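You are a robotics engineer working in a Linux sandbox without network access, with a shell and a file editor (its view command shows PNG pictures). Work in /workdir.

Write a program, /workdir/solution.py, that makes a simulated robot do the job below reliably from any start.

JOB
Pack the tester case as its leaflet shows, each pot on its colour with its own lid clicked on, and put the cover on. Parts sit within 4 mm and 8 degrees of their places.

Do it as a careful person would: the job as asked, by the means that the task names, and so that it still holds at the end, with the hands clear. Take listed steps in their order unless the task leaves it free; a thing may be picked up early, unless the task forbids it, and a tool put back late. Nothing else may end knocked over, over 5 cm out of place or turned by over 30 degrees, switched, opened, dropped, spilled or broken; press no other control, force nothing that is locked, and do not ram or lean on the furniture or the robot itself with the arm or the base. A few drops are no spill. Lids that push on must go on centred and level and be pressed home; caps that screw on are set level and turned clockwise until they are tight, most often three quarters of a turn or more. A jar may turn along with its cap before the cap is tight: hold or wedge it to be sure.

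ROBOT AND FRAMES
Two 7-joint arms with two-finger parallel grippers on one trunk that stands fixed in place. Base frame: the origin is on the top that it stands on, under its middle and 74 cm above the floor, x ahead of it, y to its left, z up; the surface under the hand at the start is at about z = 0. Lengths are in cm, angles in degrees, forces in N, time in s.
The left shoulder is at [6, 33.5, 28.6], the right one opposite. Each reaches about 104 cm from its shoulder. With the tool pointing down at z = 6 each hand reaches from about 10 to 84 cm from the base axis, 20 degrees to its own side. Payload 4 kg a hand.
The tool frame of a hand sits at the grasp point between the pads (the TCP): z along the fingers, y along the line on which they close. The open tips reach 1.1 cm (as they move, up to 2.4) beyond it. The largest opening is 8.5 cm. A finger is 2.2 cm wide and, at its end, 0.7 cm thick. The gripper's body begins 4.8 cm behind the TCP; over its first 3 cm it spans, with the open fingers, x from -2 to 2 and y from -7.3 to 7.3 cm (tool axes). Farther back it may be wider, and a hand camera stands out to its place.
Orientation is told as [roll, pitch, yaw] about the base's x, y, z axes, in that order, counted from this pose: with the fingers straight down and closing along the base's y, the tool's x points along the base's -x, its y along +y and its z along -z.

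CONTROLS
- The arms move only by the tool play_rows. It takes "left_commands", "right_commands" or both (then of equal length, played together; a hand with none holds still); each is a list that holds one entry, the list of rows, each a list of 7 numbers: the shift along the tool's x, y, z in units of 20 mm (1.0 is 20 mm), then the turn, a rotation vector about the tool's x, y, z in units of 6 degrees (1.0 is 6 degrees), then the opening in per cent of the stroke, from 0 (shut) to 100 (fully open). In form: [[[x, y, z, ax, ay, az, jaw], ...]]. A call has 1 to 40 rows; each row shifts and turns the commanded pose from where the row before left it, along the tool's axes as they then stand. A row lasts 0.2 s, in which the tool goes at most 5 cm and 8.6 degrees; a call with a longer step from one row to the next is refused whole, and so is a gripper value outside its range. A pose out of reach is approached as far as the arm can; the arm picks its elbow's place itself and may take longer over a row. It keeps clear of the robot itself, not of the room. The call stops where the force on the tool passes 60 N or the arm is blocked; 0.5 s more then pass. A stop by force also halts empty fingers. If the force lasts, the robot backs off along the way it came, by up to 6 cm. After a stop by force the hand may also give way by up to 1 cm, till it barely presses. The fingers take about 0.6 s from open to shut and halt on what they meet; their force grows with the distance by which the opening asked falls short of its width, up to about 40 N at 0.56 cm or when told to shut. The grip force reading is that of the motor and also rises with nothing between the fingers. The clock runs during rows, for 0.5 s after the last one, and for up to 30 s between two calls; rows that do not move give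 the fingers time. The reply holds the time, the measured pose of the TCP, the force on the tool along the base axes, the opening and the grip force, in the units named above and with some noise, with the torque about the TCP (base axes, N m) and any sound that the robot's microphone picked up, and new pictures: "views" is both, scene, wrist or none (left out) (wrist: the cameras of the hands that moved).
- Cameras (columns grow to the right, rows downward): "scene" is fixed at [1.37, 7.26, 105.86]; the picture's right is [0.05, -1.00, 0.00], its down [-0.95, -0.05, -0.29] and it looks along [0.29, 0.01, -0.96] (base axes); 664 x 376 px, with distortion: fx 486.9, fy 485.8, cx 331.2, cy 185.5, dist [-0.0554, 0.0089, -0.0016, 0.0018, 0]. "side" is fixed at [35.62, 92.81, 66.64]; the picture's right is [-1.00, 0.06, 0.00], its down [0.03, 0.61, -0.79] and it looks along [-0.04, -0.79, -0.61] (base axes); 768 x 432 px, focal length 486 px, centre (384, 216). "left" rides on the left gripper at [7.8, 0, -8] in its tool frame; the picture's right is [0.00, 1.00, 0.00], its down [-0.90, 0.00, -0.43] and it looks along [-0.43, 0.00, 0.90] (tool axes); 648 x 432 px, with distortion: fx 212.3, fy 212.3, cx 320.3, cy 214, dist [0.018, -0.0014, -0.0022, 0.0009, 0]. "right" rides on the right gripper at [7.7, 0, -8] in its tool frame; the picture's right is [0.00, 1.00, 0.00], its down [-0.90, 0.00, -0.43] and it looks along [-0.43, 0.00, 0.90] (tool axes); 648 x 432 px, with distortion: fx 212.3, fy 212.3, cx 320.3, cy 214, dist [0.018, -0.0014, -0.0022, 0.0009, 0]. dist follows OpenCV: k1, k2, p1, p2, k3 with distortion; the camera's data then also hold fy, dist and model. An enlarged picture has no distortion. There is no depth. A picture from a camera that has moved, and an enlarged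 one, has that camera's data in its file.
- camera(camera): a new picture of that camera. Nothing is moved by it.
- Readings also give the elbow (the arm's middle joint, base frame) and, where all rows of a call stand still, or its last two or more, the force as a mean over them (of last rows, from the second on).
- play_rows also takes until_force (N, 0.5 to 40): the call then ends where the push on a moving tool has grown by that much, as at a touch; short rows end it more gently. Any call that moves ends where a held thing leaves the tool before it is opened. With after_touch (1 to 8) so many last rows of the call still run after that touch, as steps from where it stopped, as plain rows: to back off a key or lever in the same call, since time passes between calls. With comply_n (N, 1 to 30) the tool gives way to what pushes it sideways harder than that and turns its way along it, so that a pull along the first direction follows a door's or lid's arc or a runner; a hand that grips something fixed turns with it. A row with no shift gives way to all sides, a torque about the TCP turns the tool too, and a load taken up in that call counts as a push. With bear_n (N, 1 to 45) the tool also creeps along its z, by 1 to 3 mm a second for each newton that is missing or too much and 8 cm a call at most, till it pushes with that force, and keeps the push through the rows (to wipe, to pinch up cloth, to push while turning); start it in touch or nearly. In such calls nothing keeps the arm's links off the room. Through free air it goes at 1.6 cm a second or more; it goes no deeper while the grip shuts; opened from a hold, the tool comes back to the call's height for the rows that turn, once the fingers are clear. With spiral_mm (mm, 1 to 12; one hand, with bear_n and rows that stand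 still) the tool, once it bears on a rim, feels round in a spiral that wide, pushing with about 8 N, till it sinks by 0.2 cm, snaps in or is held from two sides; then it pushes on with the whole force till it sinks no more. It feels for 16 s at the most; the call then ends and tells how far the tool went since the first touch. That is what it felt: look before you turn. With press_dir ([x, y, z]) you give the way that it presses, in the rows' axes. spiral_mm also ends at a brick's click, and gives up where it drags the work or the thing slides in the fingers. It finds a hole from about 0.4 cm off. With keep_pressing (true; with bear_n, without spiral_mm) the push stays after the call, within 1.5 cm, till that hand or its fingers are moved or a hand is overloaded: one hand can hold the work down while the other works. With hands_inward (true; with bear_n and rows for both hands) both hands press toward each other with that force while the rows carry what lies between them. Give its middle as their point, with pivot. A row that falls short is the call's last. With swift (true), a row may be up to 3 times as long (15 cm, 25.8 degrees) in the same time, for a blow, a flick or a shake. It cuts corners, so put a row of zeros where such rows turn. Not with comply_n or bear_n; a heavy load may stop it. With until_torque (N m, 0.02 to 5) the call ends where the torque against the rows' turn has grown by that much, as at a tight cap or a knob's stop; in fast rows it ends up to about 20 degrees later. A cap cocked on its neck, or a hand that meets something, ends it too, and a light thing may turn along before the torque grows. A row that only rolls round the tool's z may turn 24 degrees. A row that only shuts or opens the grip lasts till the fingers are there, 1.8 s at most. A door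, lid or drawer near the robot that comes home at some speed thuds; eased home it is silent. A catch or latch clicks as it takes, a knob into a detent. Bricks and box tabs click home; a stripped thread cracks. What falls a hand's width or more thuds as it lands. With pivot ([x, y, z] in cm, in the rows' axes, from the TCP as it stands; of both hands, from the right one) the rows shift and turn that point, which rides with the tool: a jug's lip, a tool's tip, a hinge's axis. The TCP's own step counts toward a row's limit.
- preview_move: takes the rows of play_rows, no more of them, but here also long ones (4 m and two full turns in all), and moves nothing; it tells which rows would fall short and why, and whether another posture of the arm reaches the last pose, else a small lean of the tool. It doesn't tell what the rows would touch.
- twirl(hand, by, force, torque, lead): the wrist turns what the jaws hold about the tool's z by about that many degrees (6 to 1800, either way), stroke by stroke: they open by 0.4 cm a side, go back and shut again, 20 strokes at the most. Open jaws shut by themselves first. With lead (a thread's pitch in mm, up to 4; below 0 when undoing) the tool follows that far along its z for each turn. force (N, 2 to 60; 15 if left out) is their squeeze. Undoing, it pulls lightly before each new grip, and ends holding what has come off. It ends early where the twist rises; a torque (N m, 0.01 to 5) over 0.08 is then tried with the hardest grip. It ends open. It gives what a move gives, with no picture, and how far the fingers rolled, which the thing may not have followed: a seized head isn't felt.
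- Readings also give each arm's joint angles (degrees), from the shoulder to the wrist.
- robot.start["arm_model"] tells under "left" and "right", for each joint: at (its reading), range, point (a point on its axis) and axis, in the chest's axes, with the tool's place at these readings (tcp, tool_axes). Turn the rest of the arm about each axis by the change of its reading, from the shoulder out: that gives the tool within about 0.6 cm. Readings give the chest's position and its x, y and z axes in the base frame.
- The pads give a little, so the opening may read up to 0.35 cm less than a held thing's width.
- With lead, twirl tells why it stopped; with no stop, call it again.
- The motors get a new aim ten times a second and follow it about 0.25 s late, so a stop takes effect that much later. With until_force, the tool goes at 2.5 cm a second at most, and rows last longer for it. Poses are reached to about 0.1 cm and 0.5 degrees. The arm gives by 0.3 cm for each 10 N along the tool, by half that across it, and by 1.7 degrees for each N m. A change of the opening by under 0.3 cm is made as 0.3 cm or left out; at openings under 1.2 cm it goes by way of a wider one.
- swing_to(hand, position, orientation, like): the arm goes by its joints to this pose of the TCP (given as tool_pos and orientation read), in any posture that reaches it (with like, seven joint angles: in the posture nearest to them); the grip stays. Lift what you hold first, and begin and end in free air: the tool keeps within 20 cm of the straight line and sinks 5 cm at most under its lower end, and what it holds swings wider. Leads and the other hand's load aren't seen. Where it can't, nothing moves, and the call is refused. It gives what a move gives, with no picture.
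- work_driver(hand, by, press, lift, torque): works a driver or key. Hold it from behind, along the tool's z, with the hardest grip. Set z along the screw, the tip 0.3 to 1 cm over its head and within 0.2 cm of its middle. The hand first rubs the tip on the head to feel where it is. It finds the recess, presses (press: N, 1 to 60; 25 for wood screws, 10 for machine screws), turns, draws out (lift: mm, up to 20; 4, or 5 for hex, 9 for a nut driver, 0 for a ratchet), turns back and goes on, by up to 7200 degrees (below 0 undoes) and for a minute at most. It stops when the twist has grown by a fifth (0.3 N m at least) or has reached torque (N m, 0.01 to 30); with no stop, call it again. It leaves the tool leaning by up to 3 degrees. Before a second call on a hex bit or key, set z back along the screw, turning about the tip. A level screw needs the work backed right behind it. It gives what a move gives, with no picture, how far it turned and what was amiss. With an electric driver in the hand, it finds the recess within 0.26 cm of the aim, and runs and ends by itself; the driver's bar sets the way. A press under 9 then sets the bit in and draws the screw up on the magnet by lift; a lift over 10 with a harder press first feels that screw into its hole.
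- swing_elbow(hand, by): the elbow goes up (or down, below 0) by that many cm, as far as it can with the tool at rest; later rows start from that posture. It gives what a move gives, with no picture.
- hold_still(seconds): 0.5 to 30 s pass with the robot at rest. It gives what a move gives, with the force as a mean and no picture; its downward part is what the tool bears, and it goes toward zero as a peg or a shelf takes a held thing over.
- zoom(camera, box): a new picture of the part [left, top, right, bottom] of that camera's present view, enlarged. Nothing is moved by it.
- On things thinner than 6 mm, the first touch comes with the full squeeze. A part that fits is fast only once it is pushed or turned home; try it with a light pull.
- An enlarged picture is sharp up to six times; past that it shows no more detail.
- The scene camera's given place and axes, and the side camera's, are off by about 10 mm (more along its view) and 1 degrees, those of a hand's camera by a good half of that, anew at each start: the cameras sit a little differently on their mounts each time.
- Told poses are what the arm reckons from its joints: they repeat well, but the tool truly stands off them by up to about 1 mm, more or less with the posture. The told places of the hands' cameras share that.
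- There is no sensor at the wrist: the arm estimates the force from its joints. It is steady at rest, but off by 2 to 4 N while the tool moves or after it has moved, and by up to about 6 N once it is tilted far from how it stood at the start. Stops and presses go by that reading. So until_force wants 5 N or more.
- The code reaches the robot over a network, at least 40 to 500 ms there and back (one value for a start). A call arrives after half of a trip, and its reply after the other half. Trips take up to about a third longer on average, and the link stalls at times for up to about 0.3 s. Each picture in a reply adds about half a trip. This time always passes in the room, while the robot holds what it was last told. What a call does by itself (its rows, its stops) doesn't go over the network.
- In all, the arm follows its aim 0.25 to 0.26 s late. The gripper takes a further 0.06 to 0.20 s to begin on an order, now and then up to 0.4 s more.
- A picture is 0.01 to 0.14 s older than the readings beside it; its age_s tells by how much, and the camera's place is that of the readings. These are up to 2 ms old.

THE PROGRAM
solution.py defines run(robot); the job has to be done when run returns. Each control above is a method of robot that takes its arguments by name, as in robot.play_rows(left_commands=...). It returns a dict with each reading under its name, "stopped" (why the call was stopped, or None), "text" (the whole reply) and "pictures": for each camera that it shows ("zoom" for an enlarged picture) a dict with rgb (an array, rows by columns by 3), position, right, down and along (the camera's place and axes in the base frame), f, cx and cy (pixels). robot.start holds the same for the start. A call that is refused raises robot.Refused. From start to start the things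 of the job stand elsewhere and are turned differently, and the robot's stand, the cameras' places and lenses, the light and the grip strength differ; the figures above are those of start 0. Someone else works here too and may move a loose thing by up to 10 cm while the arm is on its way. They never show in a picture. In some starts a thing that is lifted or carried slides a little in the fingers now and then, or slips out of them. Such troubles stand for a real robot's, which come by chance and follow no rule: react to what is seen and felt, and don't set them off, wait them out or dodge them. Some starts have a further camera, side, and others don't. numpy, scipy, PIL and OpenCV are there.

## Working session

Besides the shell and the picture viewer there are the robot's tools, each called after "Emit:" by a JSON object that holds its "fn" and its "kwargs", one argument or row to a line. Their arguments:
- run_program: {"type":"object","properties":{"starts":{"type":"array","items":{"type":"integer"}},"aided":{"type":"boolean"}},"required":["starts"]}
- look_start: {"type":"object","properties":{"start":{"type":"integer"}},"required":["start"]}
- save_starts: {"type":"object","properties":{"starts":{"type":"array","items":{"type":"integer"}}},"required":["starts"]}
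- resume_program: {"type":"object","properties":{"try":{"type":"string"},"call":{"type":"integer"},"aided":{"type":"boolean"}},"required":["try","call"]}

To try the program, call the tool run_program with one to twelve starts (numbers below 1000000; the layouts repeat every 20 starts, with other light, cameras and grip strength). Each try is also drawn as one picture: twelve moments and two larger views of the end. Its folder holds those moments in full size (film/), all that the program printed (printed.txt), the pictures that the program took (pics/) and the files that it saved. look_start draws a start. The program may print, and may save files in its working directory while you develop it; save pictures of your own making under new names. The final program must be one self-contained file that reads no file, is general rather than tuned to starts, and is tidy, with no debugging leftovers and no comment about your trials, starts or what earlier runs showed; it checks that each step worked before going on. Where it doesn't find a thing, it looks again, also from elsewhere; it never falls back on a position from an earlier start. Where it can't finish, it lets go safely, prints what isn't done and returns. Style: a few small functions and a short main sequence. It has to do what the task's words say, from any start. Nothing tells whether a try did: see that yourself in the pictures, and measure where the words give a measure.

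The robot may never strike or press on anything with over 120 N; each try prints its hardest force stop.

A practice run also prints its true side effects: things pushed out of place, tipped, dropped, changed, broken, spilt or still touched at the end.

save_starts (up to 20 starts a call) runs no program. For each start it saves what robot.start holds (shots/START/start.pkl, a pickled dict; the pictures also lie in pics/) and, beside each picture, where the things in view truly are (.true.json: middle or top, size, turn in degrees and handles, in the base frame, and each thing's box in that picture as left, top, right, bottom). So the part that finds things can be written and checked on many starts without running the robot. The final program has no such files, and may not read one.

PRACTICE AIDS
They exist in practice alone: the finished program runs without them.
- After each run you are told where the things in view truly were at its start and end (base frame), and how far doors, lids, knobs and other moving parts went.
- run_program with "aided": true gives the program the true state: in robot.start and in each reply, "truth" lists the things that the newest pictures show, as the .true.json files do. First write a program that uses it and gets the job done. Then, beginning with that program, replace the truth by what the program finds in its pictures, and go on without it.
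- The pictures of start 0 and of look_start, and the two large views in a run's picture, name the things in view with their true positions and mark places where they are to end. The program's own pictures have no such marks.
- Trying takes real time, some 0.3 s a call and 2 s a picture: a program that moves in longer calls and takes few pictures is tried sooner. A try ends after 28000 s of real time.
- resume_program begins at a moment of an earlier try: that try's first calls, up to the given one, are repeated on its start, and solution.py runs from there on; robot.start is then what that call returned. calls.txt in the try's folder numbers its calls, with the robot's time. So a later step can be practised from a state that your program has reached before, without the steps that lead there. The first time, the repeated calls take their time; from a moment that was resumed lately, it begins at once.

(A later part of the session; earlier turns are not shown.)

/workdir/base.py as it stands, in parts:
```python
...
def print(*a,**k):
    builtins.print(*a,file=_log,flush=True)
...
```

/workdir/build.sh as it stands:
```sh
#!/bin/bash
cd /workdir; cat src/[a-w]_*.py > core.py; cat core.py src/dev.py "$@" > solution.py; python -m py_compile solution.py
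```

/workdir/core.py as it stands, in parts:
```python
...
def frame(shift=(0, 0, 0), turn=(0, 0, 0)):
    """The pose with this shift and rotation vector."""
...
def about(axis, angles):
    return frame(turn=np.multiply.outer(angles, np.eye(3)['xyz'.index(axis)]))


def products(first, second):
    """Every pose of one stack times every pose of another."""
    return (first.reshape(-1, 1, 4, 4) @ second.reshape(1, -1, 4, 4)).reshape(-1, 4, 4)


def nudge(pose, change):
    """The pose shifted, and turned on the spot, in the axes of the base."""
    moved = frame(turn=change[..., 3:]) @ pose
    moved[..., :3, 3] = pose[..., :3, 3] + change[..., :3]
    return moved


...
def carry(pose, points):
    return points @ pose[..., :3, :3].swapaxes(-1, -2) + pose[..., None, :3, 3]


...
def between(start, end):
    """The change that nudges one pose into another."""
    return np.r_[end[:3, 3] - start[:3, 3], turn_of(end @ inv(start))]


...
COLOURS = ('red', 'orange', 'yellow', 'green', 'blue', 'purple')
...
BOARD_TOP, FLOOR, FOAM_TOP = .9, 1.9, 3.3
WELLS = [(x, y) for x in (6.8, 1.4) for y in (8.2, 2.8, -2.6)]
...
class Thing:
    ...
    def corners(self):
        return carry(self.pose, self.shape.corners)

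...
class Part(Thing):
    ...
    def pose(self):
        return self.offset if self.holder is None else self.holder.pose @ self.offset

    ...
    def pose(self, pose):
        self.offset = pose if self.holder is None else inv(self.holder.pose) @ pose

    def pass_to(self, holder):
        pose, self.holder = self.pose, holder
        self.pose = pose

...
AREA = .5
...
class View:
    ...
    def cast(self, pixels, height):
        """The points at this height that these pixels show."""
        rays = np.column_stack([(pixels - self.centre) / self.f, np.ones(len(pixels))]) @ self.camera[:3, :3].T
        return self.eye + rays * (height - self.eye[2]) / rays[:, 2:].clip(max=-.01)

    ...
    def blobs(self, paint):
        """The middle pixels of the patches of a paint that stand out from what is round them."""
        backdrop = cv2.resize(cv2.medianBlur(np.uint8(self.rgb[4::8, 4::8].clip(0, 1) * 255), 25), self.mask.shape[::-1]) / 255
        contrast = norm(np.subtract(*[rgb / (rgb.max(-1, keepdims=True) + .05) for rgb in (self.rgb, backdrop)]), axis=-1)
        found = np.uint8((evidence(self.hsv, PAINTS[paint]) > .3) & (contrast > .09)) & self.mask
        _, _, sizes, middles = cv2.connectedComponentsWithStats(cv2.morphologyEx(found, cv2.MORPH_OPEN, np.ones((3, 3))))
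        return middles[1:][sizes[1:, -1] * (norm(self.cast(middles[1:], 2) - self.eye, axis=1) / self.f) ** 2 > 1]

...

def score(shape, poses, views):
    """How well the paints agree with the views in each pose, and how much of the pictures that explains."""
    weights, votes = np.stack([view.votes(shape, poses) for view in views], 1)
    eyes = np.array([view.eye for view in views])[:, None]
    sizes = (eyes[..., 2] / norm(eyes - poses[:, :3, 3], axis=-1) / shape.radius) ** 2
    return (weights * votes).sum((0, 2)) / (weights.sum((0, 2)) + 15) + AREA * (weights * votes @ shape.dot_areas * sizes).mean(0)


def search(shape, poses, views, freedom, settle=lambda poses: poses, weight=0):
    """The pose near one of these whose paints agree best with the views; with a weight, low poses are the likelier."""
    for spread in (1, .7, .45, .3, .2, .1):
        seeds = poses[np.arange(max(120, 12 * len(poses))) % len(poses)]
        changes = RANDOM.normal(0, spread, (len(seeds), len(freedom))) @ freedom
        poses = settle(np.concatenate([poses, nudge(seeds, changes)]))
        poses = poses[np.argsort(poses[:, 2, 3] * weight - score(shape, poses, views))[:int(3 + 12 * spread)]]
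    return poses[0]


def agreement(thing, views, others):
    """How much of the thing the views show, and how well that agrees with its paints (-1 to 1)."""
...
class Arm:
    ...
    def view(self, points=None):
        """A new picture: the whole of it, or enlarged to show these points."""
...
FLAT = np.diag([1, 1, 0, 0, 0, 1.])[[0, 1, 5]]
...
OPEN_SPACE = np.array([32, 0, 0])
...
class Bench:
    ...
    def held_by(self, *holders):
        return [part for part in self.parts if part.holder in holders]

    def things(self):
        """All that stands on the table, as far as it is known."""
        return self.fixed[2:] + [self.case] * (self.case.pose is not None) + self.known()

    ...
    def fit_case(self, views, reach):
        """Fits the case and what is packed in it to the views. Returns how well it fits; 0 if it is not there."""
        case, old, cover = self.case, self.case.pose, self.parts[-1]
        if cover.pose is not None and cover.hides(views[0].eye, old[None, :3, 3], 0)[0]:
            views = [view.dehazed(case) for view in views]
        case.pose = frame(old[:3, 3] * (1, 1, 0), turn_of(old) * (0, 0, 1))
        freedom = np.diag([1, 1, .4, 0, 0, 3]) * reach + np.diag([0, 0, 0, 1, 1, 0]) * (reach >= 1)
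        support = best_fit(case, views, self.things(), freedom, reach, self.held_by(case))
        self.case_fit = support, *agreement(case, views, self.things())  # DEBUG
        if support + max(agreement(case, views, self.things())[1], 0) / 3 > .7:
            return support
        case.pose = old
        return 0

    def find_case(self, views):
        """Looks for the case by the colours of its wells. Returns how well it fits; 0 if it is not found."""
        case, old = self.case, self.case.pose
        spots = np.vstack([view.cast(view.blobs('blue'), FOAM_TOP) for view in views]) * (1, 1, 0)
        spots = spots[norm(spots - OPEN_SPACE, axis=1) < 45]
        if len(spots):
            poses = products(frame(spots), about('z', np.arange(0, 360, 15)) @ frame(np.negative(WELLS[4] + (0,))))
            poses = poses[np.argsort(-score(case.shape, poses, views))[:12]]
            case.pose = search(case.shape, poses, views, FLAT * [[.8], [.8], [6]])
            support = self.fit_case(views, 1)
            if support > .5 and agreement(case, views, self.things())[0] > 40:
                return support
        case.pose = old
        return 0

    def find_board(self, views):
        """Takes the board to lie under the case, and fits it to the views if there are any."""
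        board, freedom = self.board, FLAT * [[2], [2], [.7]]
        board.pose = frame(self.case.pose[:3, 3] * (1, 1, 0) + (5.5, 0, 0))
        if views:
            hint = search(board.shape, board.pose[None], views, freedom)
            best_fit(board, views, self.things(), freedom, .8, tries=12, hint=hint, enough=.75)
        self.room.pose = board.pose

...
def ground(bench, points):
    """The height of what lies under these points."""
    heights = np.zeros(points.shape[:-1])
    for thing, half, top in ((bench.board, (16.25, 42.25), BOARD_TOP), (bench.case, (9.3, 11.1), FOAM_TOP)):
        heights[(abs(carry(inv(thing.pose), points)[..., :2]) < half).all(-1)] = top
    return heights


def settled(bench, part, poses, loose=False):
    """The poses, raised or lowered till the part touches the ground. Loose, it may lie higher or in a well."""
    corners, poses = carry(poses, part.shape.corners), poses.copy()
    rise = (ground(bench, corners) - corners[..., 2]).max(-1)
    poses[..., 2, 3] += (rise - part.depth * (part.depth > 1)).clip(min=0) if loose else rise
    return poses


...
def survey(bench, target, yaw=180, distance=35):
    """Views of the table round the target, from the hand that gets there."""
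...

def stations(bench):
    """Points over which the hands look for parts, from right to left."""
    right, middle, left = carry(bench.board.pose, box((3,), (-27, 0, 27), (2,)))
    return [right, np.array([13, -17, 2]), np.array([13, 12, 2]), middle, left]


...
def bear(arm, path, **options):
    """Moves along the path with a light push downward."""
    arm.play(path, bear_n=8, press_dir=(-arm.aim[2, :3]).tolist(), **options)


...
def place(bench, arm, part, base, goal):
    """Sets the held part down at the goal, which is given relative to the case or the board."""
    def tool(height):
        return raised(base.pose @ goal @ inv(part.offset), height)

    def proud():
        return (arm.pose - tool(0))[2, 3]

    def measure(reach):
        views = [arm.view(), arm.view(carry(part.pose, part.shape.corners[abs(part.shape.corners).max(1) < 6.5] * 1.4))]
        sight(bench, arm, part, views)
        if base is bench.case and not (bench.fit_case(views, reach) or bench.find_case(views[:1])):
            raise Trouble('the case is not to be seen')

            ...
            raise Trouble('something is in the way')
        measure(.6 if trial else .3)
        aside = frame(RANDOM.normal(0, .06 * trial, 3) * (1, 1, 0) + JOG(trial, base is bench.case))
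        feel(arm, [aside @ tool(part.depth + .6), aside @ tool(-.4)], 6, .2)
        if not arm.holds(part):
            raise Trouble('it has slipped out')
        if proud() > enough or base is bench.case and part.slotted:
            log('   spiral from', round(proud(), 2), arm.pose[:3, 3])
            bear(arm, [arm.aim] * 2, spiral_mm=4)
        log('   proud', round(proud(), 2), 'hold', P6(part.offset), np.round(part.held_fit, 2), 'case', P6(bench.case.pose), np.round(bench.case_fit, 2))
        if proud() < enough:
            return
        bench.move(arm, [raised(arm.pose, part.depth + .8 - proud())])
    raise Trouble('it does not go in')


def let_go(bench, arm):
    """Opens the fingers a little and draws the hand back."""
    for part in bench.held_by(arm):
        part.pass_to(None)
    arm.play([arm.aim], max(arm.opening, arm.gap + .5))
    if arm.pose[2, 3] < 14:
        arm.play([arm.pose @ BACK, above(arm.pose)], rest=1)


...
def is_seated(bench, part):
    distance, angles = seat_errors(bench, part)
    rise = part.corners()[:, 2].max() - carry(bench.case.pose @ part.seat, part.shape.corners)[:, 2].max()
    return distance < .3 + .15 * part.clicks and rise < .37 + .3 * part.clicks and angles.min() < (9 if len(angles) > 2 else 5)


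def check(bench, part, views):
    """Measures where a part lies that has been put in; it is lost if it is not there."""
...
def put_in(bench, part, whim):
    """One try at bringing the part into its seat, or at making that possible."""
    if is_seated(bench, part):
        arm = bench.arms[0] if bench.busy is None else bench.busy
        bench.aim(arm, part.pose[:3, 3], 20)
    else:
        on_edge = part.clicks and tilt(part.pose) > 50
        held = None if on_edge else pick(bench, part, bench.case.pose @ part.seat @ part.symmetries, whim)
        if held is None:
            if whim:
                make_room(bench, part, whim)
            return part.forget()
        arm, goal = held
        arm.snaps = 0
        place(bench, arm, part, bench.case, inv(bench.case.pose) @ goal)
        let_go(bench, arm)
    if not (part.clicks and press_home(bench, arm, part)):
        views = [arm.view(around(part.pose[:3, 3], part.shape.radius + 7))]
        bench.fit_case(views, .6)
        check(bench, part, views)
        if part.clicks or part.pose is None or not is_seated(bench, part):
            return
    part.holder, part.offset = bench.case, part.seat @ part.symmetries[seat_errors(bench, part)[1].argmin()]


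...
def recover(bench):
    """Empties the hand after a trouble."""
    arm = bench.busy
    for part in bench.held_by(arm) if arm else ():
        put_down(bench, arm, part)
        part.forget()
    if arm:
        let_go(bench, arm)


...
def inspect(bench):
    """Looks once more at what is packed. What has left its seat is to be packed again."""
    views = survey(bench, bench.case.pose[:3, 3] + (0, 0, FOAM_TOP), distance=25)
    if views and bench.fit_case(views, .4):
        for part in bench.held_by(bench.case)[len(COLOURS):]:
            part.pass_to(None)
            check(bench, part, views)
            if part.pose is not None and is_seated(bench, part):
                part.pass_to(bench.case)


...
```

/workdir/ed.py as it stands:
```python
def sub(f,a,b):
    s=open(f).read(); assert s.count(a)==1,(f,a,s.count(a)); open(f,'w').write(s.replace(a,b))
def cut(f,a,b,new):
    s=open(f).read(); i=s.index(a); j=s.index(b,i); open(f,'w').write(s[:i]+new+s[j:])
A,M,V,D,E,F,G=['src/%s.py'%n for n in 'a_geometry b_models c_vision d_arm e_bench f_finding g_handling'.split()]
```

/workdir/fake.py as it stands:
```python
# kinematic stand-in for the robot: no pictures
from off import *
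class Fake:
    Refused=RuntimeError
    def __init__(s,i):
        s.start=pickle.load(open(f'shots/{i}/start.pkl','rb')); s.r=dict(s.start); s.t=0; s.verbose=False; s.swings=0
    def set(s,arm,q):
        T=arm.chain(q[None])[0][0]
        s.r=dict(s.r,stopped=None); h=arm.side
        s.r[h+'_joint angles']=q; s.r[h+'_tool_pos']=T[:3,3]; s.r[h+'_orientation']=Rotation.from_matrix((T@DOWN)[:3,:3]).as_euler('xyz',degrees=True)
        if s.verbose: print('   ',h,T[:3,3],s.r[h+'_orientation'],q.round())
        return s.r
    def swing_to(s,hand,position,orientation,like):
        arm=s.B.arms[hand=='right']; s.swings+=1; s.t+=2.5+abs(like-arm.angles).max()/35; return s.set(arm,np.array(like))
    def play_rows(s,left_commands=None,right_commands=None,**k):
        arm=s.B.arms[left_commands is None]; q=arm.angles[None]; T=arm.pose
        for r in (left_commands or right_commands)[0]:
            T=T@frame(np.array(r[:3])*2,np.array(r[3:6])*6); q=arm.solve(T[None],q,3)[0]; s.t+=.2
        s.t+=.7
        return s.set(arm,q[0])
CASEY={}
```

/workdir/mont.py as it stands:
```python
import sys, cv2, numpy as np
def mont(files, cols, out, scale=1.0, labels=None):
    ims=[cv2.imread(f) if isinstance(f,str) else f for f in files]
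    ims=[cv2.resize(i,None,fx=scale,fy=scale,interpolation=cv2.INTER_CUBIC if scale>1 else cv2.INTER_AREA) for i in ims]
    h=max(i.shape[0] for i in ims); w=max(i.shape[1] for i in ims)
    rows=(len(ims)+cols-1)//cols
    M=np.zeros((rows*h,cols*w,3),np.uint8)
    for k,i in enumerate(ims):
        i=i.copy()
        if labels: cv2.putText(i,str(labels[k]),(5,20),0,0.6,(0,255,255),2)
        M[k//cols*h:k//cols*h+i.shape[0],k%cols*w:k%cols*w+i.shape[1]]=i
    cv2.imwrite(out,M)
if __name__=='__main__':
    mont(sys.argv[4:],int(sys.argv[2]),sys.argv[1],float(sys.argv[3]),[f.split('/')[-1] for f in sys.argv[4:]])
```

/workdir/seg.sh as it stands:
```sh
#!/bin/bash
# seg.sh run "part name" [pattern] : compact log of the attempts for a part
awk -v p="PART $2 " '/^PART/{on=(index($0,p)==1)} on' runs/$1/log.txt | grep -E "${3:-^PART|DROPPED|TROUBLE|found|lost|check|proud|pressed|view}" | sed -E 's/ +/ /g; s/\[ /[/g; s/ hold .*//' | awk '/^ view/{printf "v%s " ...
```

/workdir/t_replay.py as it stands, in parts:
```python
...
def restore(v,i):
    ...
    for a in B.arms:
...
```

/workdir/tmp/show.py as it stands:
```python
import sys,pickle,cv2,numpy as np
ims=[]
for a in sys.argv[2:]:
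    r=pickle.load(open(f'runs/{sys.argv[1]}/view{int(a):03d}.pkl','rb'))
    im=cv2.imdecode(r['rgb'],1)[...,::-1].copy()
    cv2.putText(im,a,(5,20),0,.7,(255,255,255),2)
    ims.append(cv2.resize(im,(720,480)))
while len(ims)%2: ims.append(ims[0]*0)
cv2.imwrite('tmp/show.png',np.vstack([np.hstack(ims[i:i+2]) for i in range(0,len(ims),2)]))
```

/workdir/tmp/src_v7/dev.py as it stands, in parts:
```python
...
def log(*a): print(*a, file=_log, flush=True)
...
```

```bash
cd /workdir && python - <<'E'
from ed import *
sub(V,'''def score(shape, poses, views):
    """How well the paints agree with the views in each pose, and how much of the pictures that explains."""''','''def score(shape, poses, views, riders=()):
    """How well the paints agree with the views in each pose, and how much of the pictures that explains."""''')
sub(V,'''    return (weights * votes).sum((0, 2)) / (weights.sum((0, 2)) + 15) + AREA * (weights * votes @ shape.dot_areas * sizes).mean(0)
''','''    own = (weights * votes).sum((0, 2)) / (weights.sum((0, 2)) + 15) + AREA * (weights * votes @ shape.dot_areas * sizes).mean(0)
    return own + sum(score(rider.shape, poses @ rider.offset, views) for rider in riders)
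''')
sub(V,"settle=lambda poses: poses, weight=0):","settle=lambda poses: poses, weight=0, riders=()):")
sub(V,"weight - score(shape, poses, views))","weight - score(shape, poses, views, riders))")
cut(E,"    def find_case(self","    def find_board",'''    def find_case(self, views):
        """Looks for the case by the colours of its wells and of what is in it. Returns how well it fits; 0 if it is not found."""
        case, old, riders = self.case, self.case.pose, self.held_by(self.case)
        riders = riders[sum(part.clicks for part in riders):]
        spots = np.vstack([view.cast(view.blobs('blue'), height) for view in views for height in (FOAM_TOP, 6)]) * (1, 1, 0)
        spots = spots[norm(spots - OPEN_SPACE, axis=1) < 45]
        poses = products(frame(spots), about('z', np.arange(0, 360, 15)) @ frame(np.negative(WELLS[4] + (0,))))
        poses = np.array([*poses, *[old] * (old is not None)])
        if len(poses):
            poses = poses[np.argsort(-score(case.shape, poses, views, riders))[:12]]
            case.pose = search(case.shape, poses, views, FLAT * [[.8], [.8], [6]], riders=riders)
            support = self.fit_case(views, 1)
            if support > .5 and sum(agreement(thing, views, self.things())[0] for thing in [case, *riders]) > 40:
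                return support
        case.pose = old
        return 0

''')
sub(G,'''            bear(arm, [arm.aim] * 2, spiral_mm=4)
''','''            bear(arm, [arm.aim] * 2, spiral_mm=4)
            if base is bench.case and proud() < enough:
                base.pose = frame((arm.pose - tool(0))[:3, 3] * (1, 1, 0)) @ base.pose
''')
sub(G,'''    """Empties the hand after a trouble."""''','''    """Empties the hand after a trouble, and sees whether the case is still in its place."""''')
sub(G,'''    if arm:
        let_go(bench, arm)


def pack''','''    if arm:
        let_go(bench, arm)
    view_case(bench, 32)


def pack''')
sub(G,'''    views = survey(bench, bench.case.pose[:3, 3] + (0, 0, FOAM_TOP), distance=25)
    if views and bench.fit_case(views, .4):
        for part in bench.held_by(bench.case)[len(COLOURS):]:
            part.pass_to(None)
            check(bench, part, views)
            if part.pose is not None and is_seated(bench, part):
                part.pass_to(bench.case)
''','''    views = view_case(bench, 25)
    for part in bench.held_by(bench.case)[len(COLOURS):] if views else ():
        part.pass_to(None)
        check(bench, part, views)
        if part.pose is not None and is_seated(bench, part):
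            part.pass_to(bench.case)
''')
sub(F,'''def stations(bench):''','''def view_case(bench, distance):
    """Measures from above where the case stands. Returns the views, if they show it."""
    views = survey(bench, bench.case.pose[:3, 3] + (0, 0, FOAM_TOP), distance=distance)
    return views if views and (bench.fit_case(views, .4) or bench.find_case(views)) else []


def stations(bench):''')
sub(G,'''        bench.fit_case(views, .6)
        check''','''        if not bench.fit_case(views, .6):
            bench.find_case(views)
        check''')
E
./build.sh; cat > t_refind.py <<'E'
# re-finding a displaced case from recorded views
from t_replay import *
import core,multiprocessing as mp,re
def cases():
    out=[('028_start77',(115,),0),('028_start77',(117,),0),('028_start66',(109,),0),('028_start66',(111,),0),('028_start66',(120,),0),('028_start74',(108,),0),('028_start74',(110,),0)]
    rng=np.random.default_rng(1)
    for d in ['028_start%d'%s for s in (60,61,62,69,73,75,76,78,79)]:
        L=[l for l in open('runs/%s/log.txt'%d) if l.startswith(('  view','   sight'))]
        ns=[int(a.split()[1]) for a,b,c in zip(L,L[1:],L[2:]) if 'view' in a and 'view' in b and 'sight' in c]
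        for n in rng.choice(ns,7,replace=False): out.append((d,(int(n),),rng.choice([1,1,3,8])))
    return out
def one(c):
    d,ns,amt=c; vs=[V(d,n) for n in ns]; B=restore(vs[0],int(d.split('start')[1])); core.RANDOM=rng=np.random.default_rng(ns[0])
    true=B.case.pose; a=rng.random()*7
    B.case.pose=nudge(true,np.array([amt*np.cos(a),amt*np.sin(a),0,0,0,amt*rng.normal()*3]))
    t=time.time(); f=B.fit_case(vs,.5); g=f or B.find_case(vs)
    e=between(true,B.case.pose)[[0,1,5]]
    return '%s %s %s amt %d %s fit %.2f find %.2f err %s riders %d %.0fs'%('MISS' if not g else 'BAD' if amt and (norm(e[:2])>.3 or abs(e[2])>1.2) else 'ok',d[-2:],ns,amt,vs[0].rec['tag'],f,g,e,len(B.held_by(B.case)),time.time()-t)
if __name__=='__main__':
    with mp.Pool(2) as P: R=P.map(one,cases(),1)
    for k,r in enumerate(R):
        if k<7 or not r.startswith('ok'): print(r)
    print(sum(r.startswith('ok') for r in R),len(R))
E
export OMP_NUM_THREADS=1 OPENBLAS_NUM_THREADS=1; timeout 560 python t_refind.py
```

```text
ok 77 (115,) amt 0 swatch book fit 0.00 find 0.84 err [-0.91  0.28 -0.74] riders 14 2s
ok 77 (117,) amt 0 swatch book fit 0.42 find 0.42 err [-0.77  0.28  0.22] riders 14 1s
ok 66 (109,) amt 0 roller fit 0.00 find 0.87 err [ 0.19 -0.64 -0.87] riders 12 1s
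ok 66 (111,) amt 0 roller fit 0.00 find 0.90 err [ 0.2  -0.66 -1.  ] riders 12 1s
ok 66 (120,) amt 0 roller fit 0.00 find 0.90 err [ 0.14 -0.59 -0.91] riders 12 1s
ok 74 (108,) amt 0 swatch book fit 0.00 find 0.89 err [-0.48  0.63 -0.75] riders 14 2s
ok 74 (110,) amt 0 swatch book fit 0.00 find 0.88 err [-0.45  0.6  -0.75] riders 14 2s
BAD 62 (134,) amt 1 cover fit 0.42 find 0.42 err [0.36 0.66 0.21] riders 17 2s
MISS 69 (132,) amt 3 cover fit 0.00 find 0.00 err [1.63 2.52 2.01] riders 17 3s
BAD 73 (131,) amt 8 cover fit 0.42 find 0.42 err [-1.56 -7.9  30.14] riders 17 2s
MISS 78 (28,) amt 8 red pot fit 0.00 find 0.00 err [ 7.59 -2.52  3.15] riders 0 0s
MISS 79 (56,) amt 1 yellow pot fit 0.00 find 0.00 err [ 0.36 -0.93  0.97] riders 2 1s
MISS 79 (32,) amt 1 orange pot fit 0.00 find 0.00 err [0.43 0.9  2.25] riders 1 1s
64 70
```

```bash
cd /workdir && python - <<'E'
from ed import *
sub(E,"    def find_case(self, views):","    def find_case(self, views, least=.5):")
sub(E,"if support > .5 and sum(","if support > least and sum(")
sub(E,"    def find_board(self",'''    def track_case(self, views, reach):
        """Fits the case where it was, and looks for it if that goes badly. Tells whether the views show it."""
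        support = self.fit_case(views, reach)
        return support > .62 or self.find_case(views, max(support, .5)) or support

    def find_board(self''')
sub(F,"(bench.fit_case(views, .4) or bench.find_case(views))","bench.track_case(views, .4)")
sub(G,'''        if not bench.fit_case(views, .6):
            bench.find_case(views)
''','''        bench.track_case(views, .6)
''')
sub(G,"not (bench.fit_case(views, reach) or bench.find_case(views[:1])):","not bench.track_case(views, reach):")
E
./build.sh; sed -i 's/f=B.fit_case(vs,.5); g=f or B.find_case(vs)/g=B.track_case(vs,.5); f=B.case_fit[0]/; s/out.append((d,(int(n),),/out.append((d,(int(n),int(n)+1),/' t_refind.py
export OMP_NUM_THREADS=1 OPENBLAS_NUM_THREADS=1; timeout 560 python t_refind.py; python tmp/show.py 028_start79 32 56 57 33
```

```text
ok 77 (115,) amt 0 swatch book fit 0.84 find 0.84 err [-0.91  0.28 -0.74] riders 14 2s
ok 77 (117,) amt 0 swatch book fit 0.87 find 0.87 err [-0.92  0.27 -0.75] riders 14 2s
ok 66 (109,) amt 0 roller fit 0.88 find 0.88 err [ 0.19 -0.64 -0.87] riders 12 1s
ok 66 (111,) amt 0 roller fit 0.88 find 0.88 err [ 0.19 -0.66 -0.98] riders 12 1s
ok 66 (120,) amt 0 roller fit 0.90 find 0.90 err [ 0.14 -0.59 -0.91] riders 12 1s
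ok 74 (108,) amt 0 swatch book fit 0.89 find 0.89 err [-0.48  0.63 -0.75] riders 14 2s
ok 74 (110,) amt 0 swatch book fit 0.88 find 0.88 err [-0.45  0.6  -0.75] riders 14 2s
BAD 62 (134, 135) amt 1 cover fit 0.31 find 0.45 err [0.35 0.7  0.3 ] riders 17 7s
MISS 69 (132, 133) amt 3 cover fit 0.29 find 0.00 err [1.63 2.52 2.01] riders 17 6s
BAD 73 (131, 132) amt 8 cover fit 0.25 find 0.43 err [-1.54 -7.88 29.96] riders 17 6s
MISS 75 (32, 33) amt 8 orange pot fit 0.18 find 0.00 err [ 3.47  7.21 18.03] riders 1 1s
MISS 78 (28, 29) amt 8 red pot fit 0.10 find 0.00 err [ 7.59 -2.52  3.15] riders 0 1s
MISS 79 (56, 57) amt 1 yellow pot fit 0.00 find 0.00 err [ 0.36 -0.93  0.97] riders 2 1s
MISS 79 (32, 33) amt 1 orange pot fit 0.18 find 0.00 err [0.43 0.9  2.25] riders 1 1s
63 70
```

View /workdir/tmp/show.png

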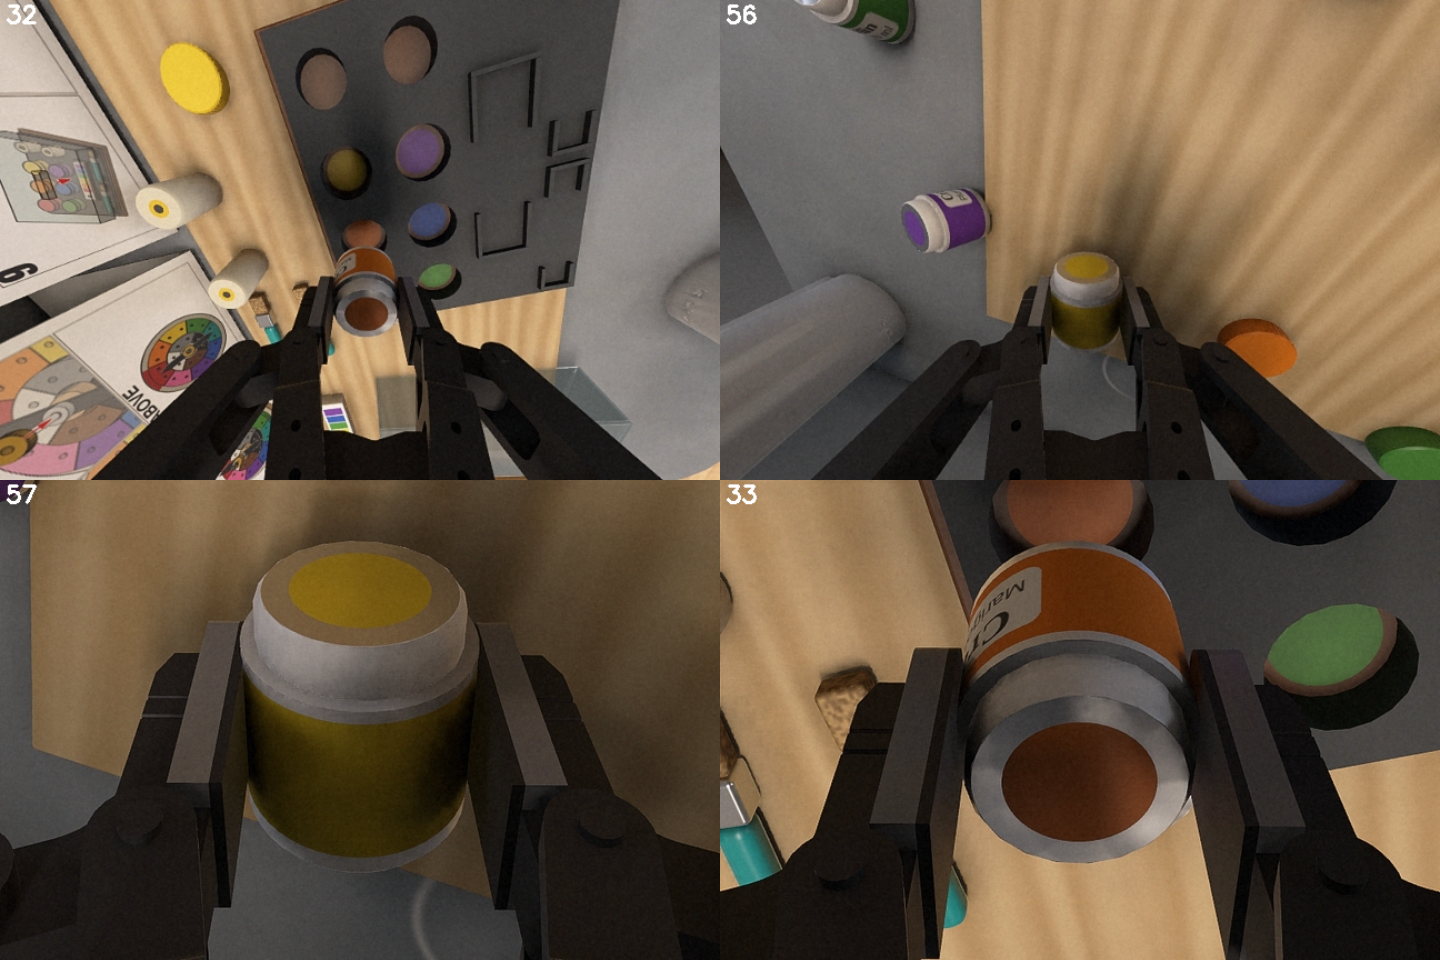

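```bash
cd /workdir && export OMP_NUM_THREADS=1 OPENBLAS_NUM_THREADS=1; cat > tmp/d.py <<'E'
from t_replay import *
import core
for d,n in (('028_start79',32),('028_start75',32),('028_start78',28)):
    vs=[V(d,n),V(d,n+1)]; B=restore(vs[0],int(d[-2:])); c=B.case; true=c.pose; R=B.held_by(c)
    sp=np.vstack([v.cast(v.blobs('blue'),FOAM_TOP) for v in vs]); print('spots',sp,'true blue',carry(true,np.array([WELLS[4]+(0,)])))
    print('true score',score(c.shape,true[None],vs,R),score(c.shape,true[None],vs[:1],R),agreement(c,vs,B.things()), dict(zip(*np.unique(c.shape.dot_paints,return_counts=True))))
    _f=B.fit_case
    def fc(views,reach):
        print('  searched',between(true,c.pose)[[0,1,5]],score(c.shape,c.pose[None],vs,R)); s=_f(views,reach); print('  fit',s,B.case_fit,between(true,c.pose)[[0,1,5]]); return s
    B.fit_case=fc
    for seed in range(2):
        c.pose=nudge(true,np.array([.4,.9,0,0,0,2.2])); print(B.find_case(vs))
E
PYTHONPATH=. python tmp/d.py
```

```text
Traceback (most recent call last):
  File "/workdir/tmp/d.py", line 1, in <module>
    from t_replay import *
  File "/workdir/t_replay.py", line 1, in <module>
    from fake import *
  File "/workdir/fake.py", line 2, in <module>
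    from off import *
  File "/workdir/off.py", line 2, in <module>
    from core import *
  File "/workdir/core.py", line 11, in <module>
    import cv2
ModuleNotFoundError: No module named 'cv2'
```

```bash
cd /workdir && export OMP_NUM_THREADS=1 OPENBLAS_NUM_THREADS=1; cp tmp/d.py t_d.py; python t_d.py
```

```text
spots [[33.4  17.45  3.3 ]
 [47.47 40.47  3.3 ]] true blue [[33.15 18.05 -0.02]]
true score [-0.14] [0.29] (np.float64(110.36451200019927), np.float64(0.9860394248223873)) {np.str_('blue'): np.int64(9), np.str_('dark'): np.int64(106), np.str_('green'): np.int64(9), np.str_('orange'): np.int64(9), np.str_('purple'): np.int64(9), np.str_('red'): np.int64(9), np.str_('yellow'): np.int64(9)}
  searched [ 1.53 -0.12 27.03] [0.87]
  fit 0 (np.float64(0.23662997969249), np.float64(99.48537117354297), np.float64(0.41541839773706385)) [ 1.53 -0.12 27.03]
0
  searched [ 1.88 -0.34 29.12] [0.87]
  fit 0 (np.float32(0.21224563), np.float64(101.21710930969682), np.float64(0.407718183673801)) [ 1.88 -0.34 29.12]
0
spots [[33.25 -2.39  3.3 ]
 [47.36 20.7   3.3 ]] true blue [[33.06 -1.83 -0.02]]
true score [0.13] [0.66] (np.float64(108.91957365729513), np.float64(0.9391086861842702)) {np.str_('blue'): np.int64(9), np.str_('dark'): np.int64(106), np.str_('green'): np.int64(9), np.str_('orange'): np.int64(9), np.str_('purple'): np.int64(9), np.str_('red'): np.int64(9), np.str_('yellow'): np.int64(9)}
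  searched [0.07 0.3  6.13] [0.84]
  fit 0.8556978756418595 (np.float64(0.8556978756418595), np.float64(109.2274503876065), np.float64(0.9370363894803886)) [0.05 0.03 0.06]
0.8556978756418595
  searched [0.26 0.33 7.27] [0.84]
  fit 0.8592022763995024 (np.float64(0.8592022763995024), np.float64(109.18729796883856), np.float64(0.9370267475237981)) [0.05 0.03 0.05]
0.8592022763995024
spots [[  27.27    2.89    3.3 ]
 [ 173.42   87.64    3.3 ]
 [1392.01 -400.82  110.5 ]] true blue [[28.08  2.97  0.01]]
true score [0.62] [0.81] (np.float64(56.72772466003023), np.float64(0.886859148062608)) {np.str_('blue'): np.int64(9), np.str_('dark'): np.int64(106), np.str_('green'): np.int64(9), np.str_('orange'): np.int64(9), np.str_('purple'): np.int64(9), np.str_('red'): np.int64(9), np.str_('yellow'): np.int64(9)}
  searched [ 0.29  0.46 -0.13] [0.79]
  fit 0.852211 (np.float32(0.852211), np.float64(57.32126748295188), np.float64(0.8922911288007882)) [0.02 0.01 0.04]
0.852211
  searched [ 0.29  0.46 -0.21] [0.79]
  fit 0.8516776 (np.float32(0.8516776), np.float64(57.32738496180886), np.float64(0.8922865633202517)) [0.01 0.01 0.02]
0.8516776
```

```bash
cd /workdir && for d in runs/028_* runs/020_* runs/019_* runs/018_*; do awk '/^PART/{on=(index($0,"PART cover")==1)} on' $d/log.txt | grep -E "proud|check" | sed -E 's/.*\] \[ *([-0-9.]+) +([-0-9.]+) +([-0-9.]+) *\]$/\1,\3/' | tr '\n' ' '; echo -n "| "; done; echo; grep -h "check" runs/028_*/log.txt runs/020_*/log.txt | sed -E 's/.*\] \[ *([-0-9.]+) +([-0-9.]+) +([-0-9.]+) *\]$/\1 \2 \3/' | awk 'NF==3{print int($1*20)/20}' | sort -n | uniq -c | tr '\n' ';'
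```

```text
0.65,0.35 0.72,0.52 | 0.75,0.34 0.77,0.48 | 0.71,0.83 0.75,0.78 | 0.67,0.47 0.72,0.51 | 0.62,1. 0.72,1. | 0.59,0.78 0.68,0.6 | 0.68,0.88 0.76,0.77 | 0.75,1. 0.8,0.86 | 0.7,0.76 0.76,0.53 | | 0.71,0.34 0.71,0.35 | 0.65,1. 0.75,0.99 | 0.57,1. 0.66,0.86 | 0.7,0.8 0.7,0.45 | 0.69,0.95 0.76,0.61 | 0.69,0.71 0.82,0.53 | 0.7,0.35 0.72,0.41 | | 0.76,0.39 0.8,0.51 | 0.69,0.41 0.68,0.44 | 0.75,0.87 0.8,0.49 | | | 0.8,0.41 0.78,0.48 | 0.7,0.91 0.74,0.54 | 0.63,0.84 0.71,0.56 | 0.66,0.92 0.69,0.95 0.68,0.85 | 0.76,0.49 0.79,0.05 | 0.65,0.82 0.72,0.5 | 0.69,0.35 0.77,0.51 | 0.69,0.88 0.7,0.33 | 0.68,0.86 0.77,0.5 | 0.73,0.85 0.78,0.48 | | 0.7,0.31 0.71,0.35 | 0.69,1. 0.75,0.94 | 
      2 0.2;      1 0.25;      1 0.55;      2 0.6;     13 0.65;     86 0.7;    112 0.75;    127 0.8;    103 0.85;     38 0.9;      1 0.95;
```

```bash
cd /workdir && python - <<'E'
from ed import *
sub(E,"if support + max(agreement(case, views, self.things())[1], 0) / 3 > .7:","if support > .5:")
sub(E,"def find_case(self, views, least=.5):","def find_case(self, views, least=0):")
sub(E,"self.find_case(views, max(support, .5)) or support","self.find_case(views[:1], support) or support")
sub(V,"sum(score(rider.shape, poses @ rider.offset, views) for rider in riders)","sum(score(rider.shape, poses @ rider.offset, views).clip(min=0) for rider in riders)")
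E
./build.sh; export OMP_NUM_THREADS=1 OPENBLAS_NUM_THREADS=1; timeout 560 python t_refind.py; grep -n "find_case" src/*.py
```

```text
ok 77 (115,) amt 0 swatch book fit 0.83 find 0.83 err [-0.9   0.27 -0.75] riders 14 2s
ok 77 (117,) amt 0 swatch book fit 0.87 find 0.87 err [-0.92  0.27 -0.76] riders 14 2s
ok 66 (109,) amt 0 roller fit 0.89 find 0.89 err [ 0.18 -0.64 -0.86] riders 12 1s
ok 66 (111,) amt 0 roller fit 0.89 find 0.89 err [ 0.2  -0.66 -0.98] riders 12 1s
ok 66 (120,) amt 0 roller fit 0.90 find 0.90 err [ 0.14 -0.59 -0.91] riders 12 1s
ok 74 (108,) amt 0 swatch book fit 0.89 find 0.89 err [-0.48  0.63 -0.75] riders 14 2s
ok 74 (110,) amt 0 swatch book fit 0.87 find 0.87 err [-0.45  0.6  -0.74] riders 14 2s
MISS 62 (134, 135) amt 1 cover fit 0.34 find 0.00 err [ 0.88  0.48 -0.12] riders 17 6s
MISS 69 (132, 133) amt 3 cover fit 0.31 find 0.00 err [1.63 2.52 2.01] riders 17 6s
MISS 73 (131, 132) amt 8 cover fit 0.31 find 0.00 err [-1.49 -7.86 29.95] riders 17 5s
MISS 78 (28, 29) amt 8 red pot fit 0.20 find 0.00 err [ 7.59 -2.52  3.15] riders 0 1s
MISS 79 (56, 57) amt 1 yellow pot fit 0.00 find 0.00 err [ 0.36 -0.93  0.97] riders 2 1s
65 70
src/e_bench.py:175:    def find_case(self, views, least=0):
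src/e_bench.py:195:        return support > .62 or self.find_case(views[:1], support) or support
src/e_bench.py:209:        seen = [(view, view.project(case.corners()[:16])) for view in views if self.find_case([view]) > .7]
src/f_finding.py:146:        bench.find_case(views)
src/f_finding.py:206:        if bench.find_case([left.view()]):
src/x_collect.py:10:        log('case', B.find_case([v]), P6(B.case.pose))
```

```bash
cd /workdir && for d in runs/028_*; do echo "== $d $(grep -c '^PART' $d/log.txt) $(grep -c SLID $d/log.txt) slid; $(grep -c REFUSED $d/log.txt) refused"; grep -E "^PART .* [1-9][0-9]* (\[|None)" $d/log.txt | awk '{printf "%s %s %s; ",$2,$3,$4}' | cut -c1-250; echo; done; grep -h pressed runs/028*/log.txt | awk '{print $4>0}' | sort | uniq -c; grep -h "force stop\|hardest" runs/028*/printed.txt | head -3
```

```text
== runs/028_start60 18 1 slid; 3 refused

== runs/028_start61 19 1 slid; 0 refused
purple pot 1; 

== runs/028_start62 20 2 slid; 0 refused
swatch book 1; swatch book 2; 

== runs/028_start66 26 1 slid; 0 refused
red pot 1; red pot 2; blue pot 1; roller 1 [; roller 2 None; roller 3 None; roller 4 None; roller 5 None; 

== runs/028_start69 19 0 slid; 0 refused
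swatch book 1; 

== runs/028_start73 19 1 slid; 0 refused
yellow lid 1; 

== runs/028_start74 20 3 slid; 1 refused
swatch book 1; swatch book 2; 

== runs/028_start75 18 0 slid; 0 refused

== runs/028_start76 19 2 slid; 0 refused
roller 1 None; 

== runs/028_start77 28 1 slid; 1 refused
purple pot 1; purple pot 2; swatch book 1; swatch book 2; swatch book 3; swatch book 4; swatch book 5; swatch book 6; swatch book 7; swatch book 8; swatch book 9; swatch book 10; swatch book 11; 

== runs/028_start78 18 0 slid; 0 refused

== runs/028_start79 22 1 slid; 0 refused
yellow pot 1; yellow pot 2; yellow pot 3; yellow pot 4; 
```

```bash
cd /workdir && ./seg.sh 028_start62 "swatch book"; ./seg.sh 028_start69 "swatch book"; ./seg.sh 028_start79 "yellow pot"; ./seg.sh 028_start66 "red pot"; grep -h REFUSED runs/028*/log.txt | cut -c1-420
```

```text
PART swatch book 0 [43.12 40.34 1.6 0. 0. 87.05]
v103  found swatch book 1.81 [43.1 40.36 1.6 ] tilt 0.0 moved 0.03 
PART swatch book 1 None
v104 v105  found swatch book 1.68 [43.13 40.33 1.6 ] tilt 0.0 moved 0.04 
v106  found swatch book 1.79 [43.15 40.36 1.6 ] tilt 0.0 moved 0.04 
 lost brush
v107 v108 v109 v110  proud 0.04
PART swatch book 2 None
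v111 v112  found swatch book 1.82 [42.05 6.29 1.6 ] tilt 0.0 moved 0.07 
 found brush 1.25 [29.72 28.83 1.51] tilt 180.0 moved 0.10 
v113  found swatch book 1.82 [42.04 6.29 1.6 ] tilt 0.0 moved 0.02 
v114 v115 v116 v117  proud -0.1
v118  check swatch book 1.78 0.97 [-3.74 0.12 4.01 -0.11 0.1 89.93] [-3.63 0. 4. ] [0.8 27.61 1. ]
PART swatch book 0 [50.32 51.36 1.64 0.08 -0.48 101.36]
v103  found swatch book 1.74 [50.3 51.28 1.63] tilt 0.0 moved 0.08 
v104 v105 v106 v107  proud -0.09
v108  check swatch book 1.8 0.98 [-3.84 0.23 4.19 -0.12 0.2 90.14] [-3.63 0. 4. ] [0.55 26.92 1. ]
PART swatch book 1 [27.62 15.96 3.96 -0.11 0.2 89.25]
v109  found swatch book 1.81 [27.61 15.98 4.06] tilt 1.0 moved 0.10 
v110 v111 v112 v113  proud -0.14
v114  check swatch book 1.8 0.98 [-3.64 0.04 3.88 0.06 0.44 89.01] [-3.63 0. 4. ] [0.81 26.96 1. ]
PART yellow pot 0 [28.88 -31.93 1.78 90.25 6.16 -17.41]
PART yellow pot 1 None
v37 v38  found yellow pot 1.5 [28.8 -31.86 1.56] tilt 94.0 moved 0.25 
v39  found yellow pot 1.43 [28.88 -31.98 1.73] tilt 92.0 moved 0.22 
v40 v41 v42 v43  proud 0.11
PART yellow pot 2 None
v44 v45  found yellow pot 1.41 [29.03 -18.69 2.24] tilt 94.0 moved 0.59 
v46  found yellow pot 1.31 [29.11 -18.85 2.7 ] tilt 90.0 moved 0.49 
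v47 v48 v49 v50  proud 0.0
PART yellow pot 3 None
v51 v52  found yellow pot 1.53 [29.26 -18.86 2.12] tilt 95.0 moved 0.62 
v53  found yellow pot 1.4 [29.3 -18.63 2.66] tilt 90.0 moved 0.59 
v54 v55 v56 v57  proud -0.04
PART yellow pot 4 None
v58 v59  found yellow pot 1.52 [29.3 -18.62 2.66] tilt 91.0 moved 0.05 
v60  found yellow pot 1.34 [29.29 -18.54 2.75] tilt 89.0 moved 0.12 
v61 v62 v63 v64  proud 0.14
v65  check yellow pot 1.44 0.88 [6.83 -2.52 3.9 0.84 -0.93 134.26] [6.8 -2.6 3.9] [0.85 47.41 0.98]
PART red pot 0 [24.88 -31.34 1.8 66.99 70.72 -66.99]
PART red pot 1 None
v25 v26  found red pot 1.45 [24.95 -31.28 1.8 ] tilt 90.0 moved 0.09 
v27  found red pot 1.47 [24.92 -31.32 1.73] tilt 92.0 moved 0.08 
v28  found red pot 1.38 [24.87 -31.27 1.78] tilt 90.0 moved 0.09 
v29 v30 v31 v32  proud 0.03
PART red pot 2 None
v33 v34  found red pot 1.55 [35.36 -18.53 2.52] tilt 92.0 moved 0.29 
v35  found red pot 1.4 [35.36 -18.6 2.7 ] tilt 90.0 moved 0.19 
v36 v37 v38 v39  proud 0.11
v40  check red pot 1.6 0.95 [6.82 8.22 4.01 -0.09 -0.22 60.36] [6.8 8.2 3.9] [0.91 32.77 0.75]
   REFUSED swing_to {'hand': 'left', 'position': [38.83953837880419, 12.31077504877991, 15.700055260771295], 'orientation': [-0.10000000003976343, 30.199999999904666, -60.11822112499542], 'like': [67.93920231228684, 48.62510009531123, 51.3344812674926, 85.81108733240723, -17.09831994341993, 85.69106966971073, -134.75864512420958]} it found no way there; nothing moved
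   REFUSED swing_to {'hand': 'right', 'position': [24.209213633227773, 21.931216049264396, 10.780026556374917], 'orientation': [0.20000000000000664, 0.10000000000001923, 89.95682570769384], 'like': [81.77261875276423, 47.5684129947521, 20.000004935795594, 73.57883920720083, -16.79754827939171, 61.86377580530331, -149.86498599558846]} it found no way there; nothing moved
   REFUSED swing_to {'hand': 'right', 'position': [41.85596253795681, 28.513766846640316, 14.516010357219724], 'orientation': [-0.19290891769765384, -6.6289807623204675, 78.91672752424542], 'like': [69.88630937638212, 62.98420649737605, 41.350002467897795, 37.98941960360042, -39.598774139695855, 81.28188790265166, -146.58249299779425]} it found no way there; nothing moved
   REFUSED swing_to {'hand': 'left', 'position': [38.365806648830095, 13.261045969466636, 15.667713487480448], 'orientation': [0.17477948646103855, -15.048548769613461, 45.28397936166733], 'like': [59.01466551912762, 21.166354381133246, 20.277204206504045, 115.16000365970359, 11.226127512181769, 44.36654382914729, 86.63964860286973]} it found no way there; nothing moved
   REFUSED swing_to {'hand': 'right', 'position': [38.581331479603435, 12.172868040435752, 15.740182227204503], 'orientation': [0.10000000390988145, 30.100000002738085, -74.91166503106805], 'like': [53.75010990647966, 35.40807054668395, 21.999316005734627, 97.55762492906497, -55.437427348668784, 51.67700367554668, 105.38090896096364]} it found no way there; nothing moved
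```

```bash
cd /workdir && python - <<'E'
from ed import *
sub(F,'''    rise = (ground(bench, corners) - corners[..., 2]).max(-1)
    poses[..., 2, 3] += (rise - part.depth * (part.depth > 1)).clip(min=0) if loose else rise
''','''    heights = ground(bench, corners)
    rise, well = (heights - corners[..., 2]).max(-1), part.depth * (part.depth > 1) * (heights.max(-1) == FOAM_TOP)
    poses[..., 2, 3] += (rise - well).clip(min=0) if loose else rise
''')
E
./build.sh; export OMP_NUM_THREADS=1 OPENBLAS_NUM_THREADS=1; timeout 570 python t_drops.py
```

```text
MISS 33 32 far orange pot z 1.8 tilt 90
BAD 33 160 far red lid sure 1.79 err [0.19 0.2  0.45] z 5.2 tilt 83/122 11s
BAD 34 45 far yellow pot sure 1.14 err [-1.02 -1.04 -0.77] z 5.3 tilt 22/0 14s
?none 34 114 far blue lid
MISS 34 155 near roller z 2.4 tilt 90
BAD 34 181 far swatch book sure 1.22 err [ 0.22  0.95 -0.7 ] z 2.3 tilt 179/31 9s
BAD 34 211 far brush sure 1.29 err [-0.25  0.77 -1.12] z 2.7 tilt 2/14 3s
MISS 37 29 far orange pot z 5.1 tilt 90
MISS 37 66 near orange pot z 5.1 tilt 90
BAD 37 127 far yellow lid sure 1.81 err [-0.14 -0.07  0.42] z 1.5 tilt 13/0 9s
BAD 40 270 far swatch book sure 1.28 err [-0.46  0.75 -3.69] z 5.8 tilt 4/47 21s
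MISS 40 271 near swatch book z 5.8 tilt 47
MISS 40 293 far cover z 4.7 tilt 3
BAD 40 301 far brush sure 1.32 err [-0.15 -0.14  0.21] z 1.5 tilt 89/0 10s
BAD 41 29 far orange pot sure 1.21 err [ 0.26 -0.17  0.51] z 4.4 tilt 34/60 12s
BAD 41 188 far brush sure 1.52 err [-0.19  0.12 -0.74] z 5.0 tilt 10/15 3s
BAD 41 189 near brush sure 1.64 err [ 0.03 -0.28 -0.61] z 5.0 tilt 8/15 1s
MISS 42 139 far swatch book z 7.0 tilt 0
MISS 42 190 far brush z 5.3 tilt 0
MISS 42 194 near brush z 5.3 tilt 0
{'ok': 74, 'BAD': 10, 'MISS': 9, '? ': 12, '?none': 1} 425s
```

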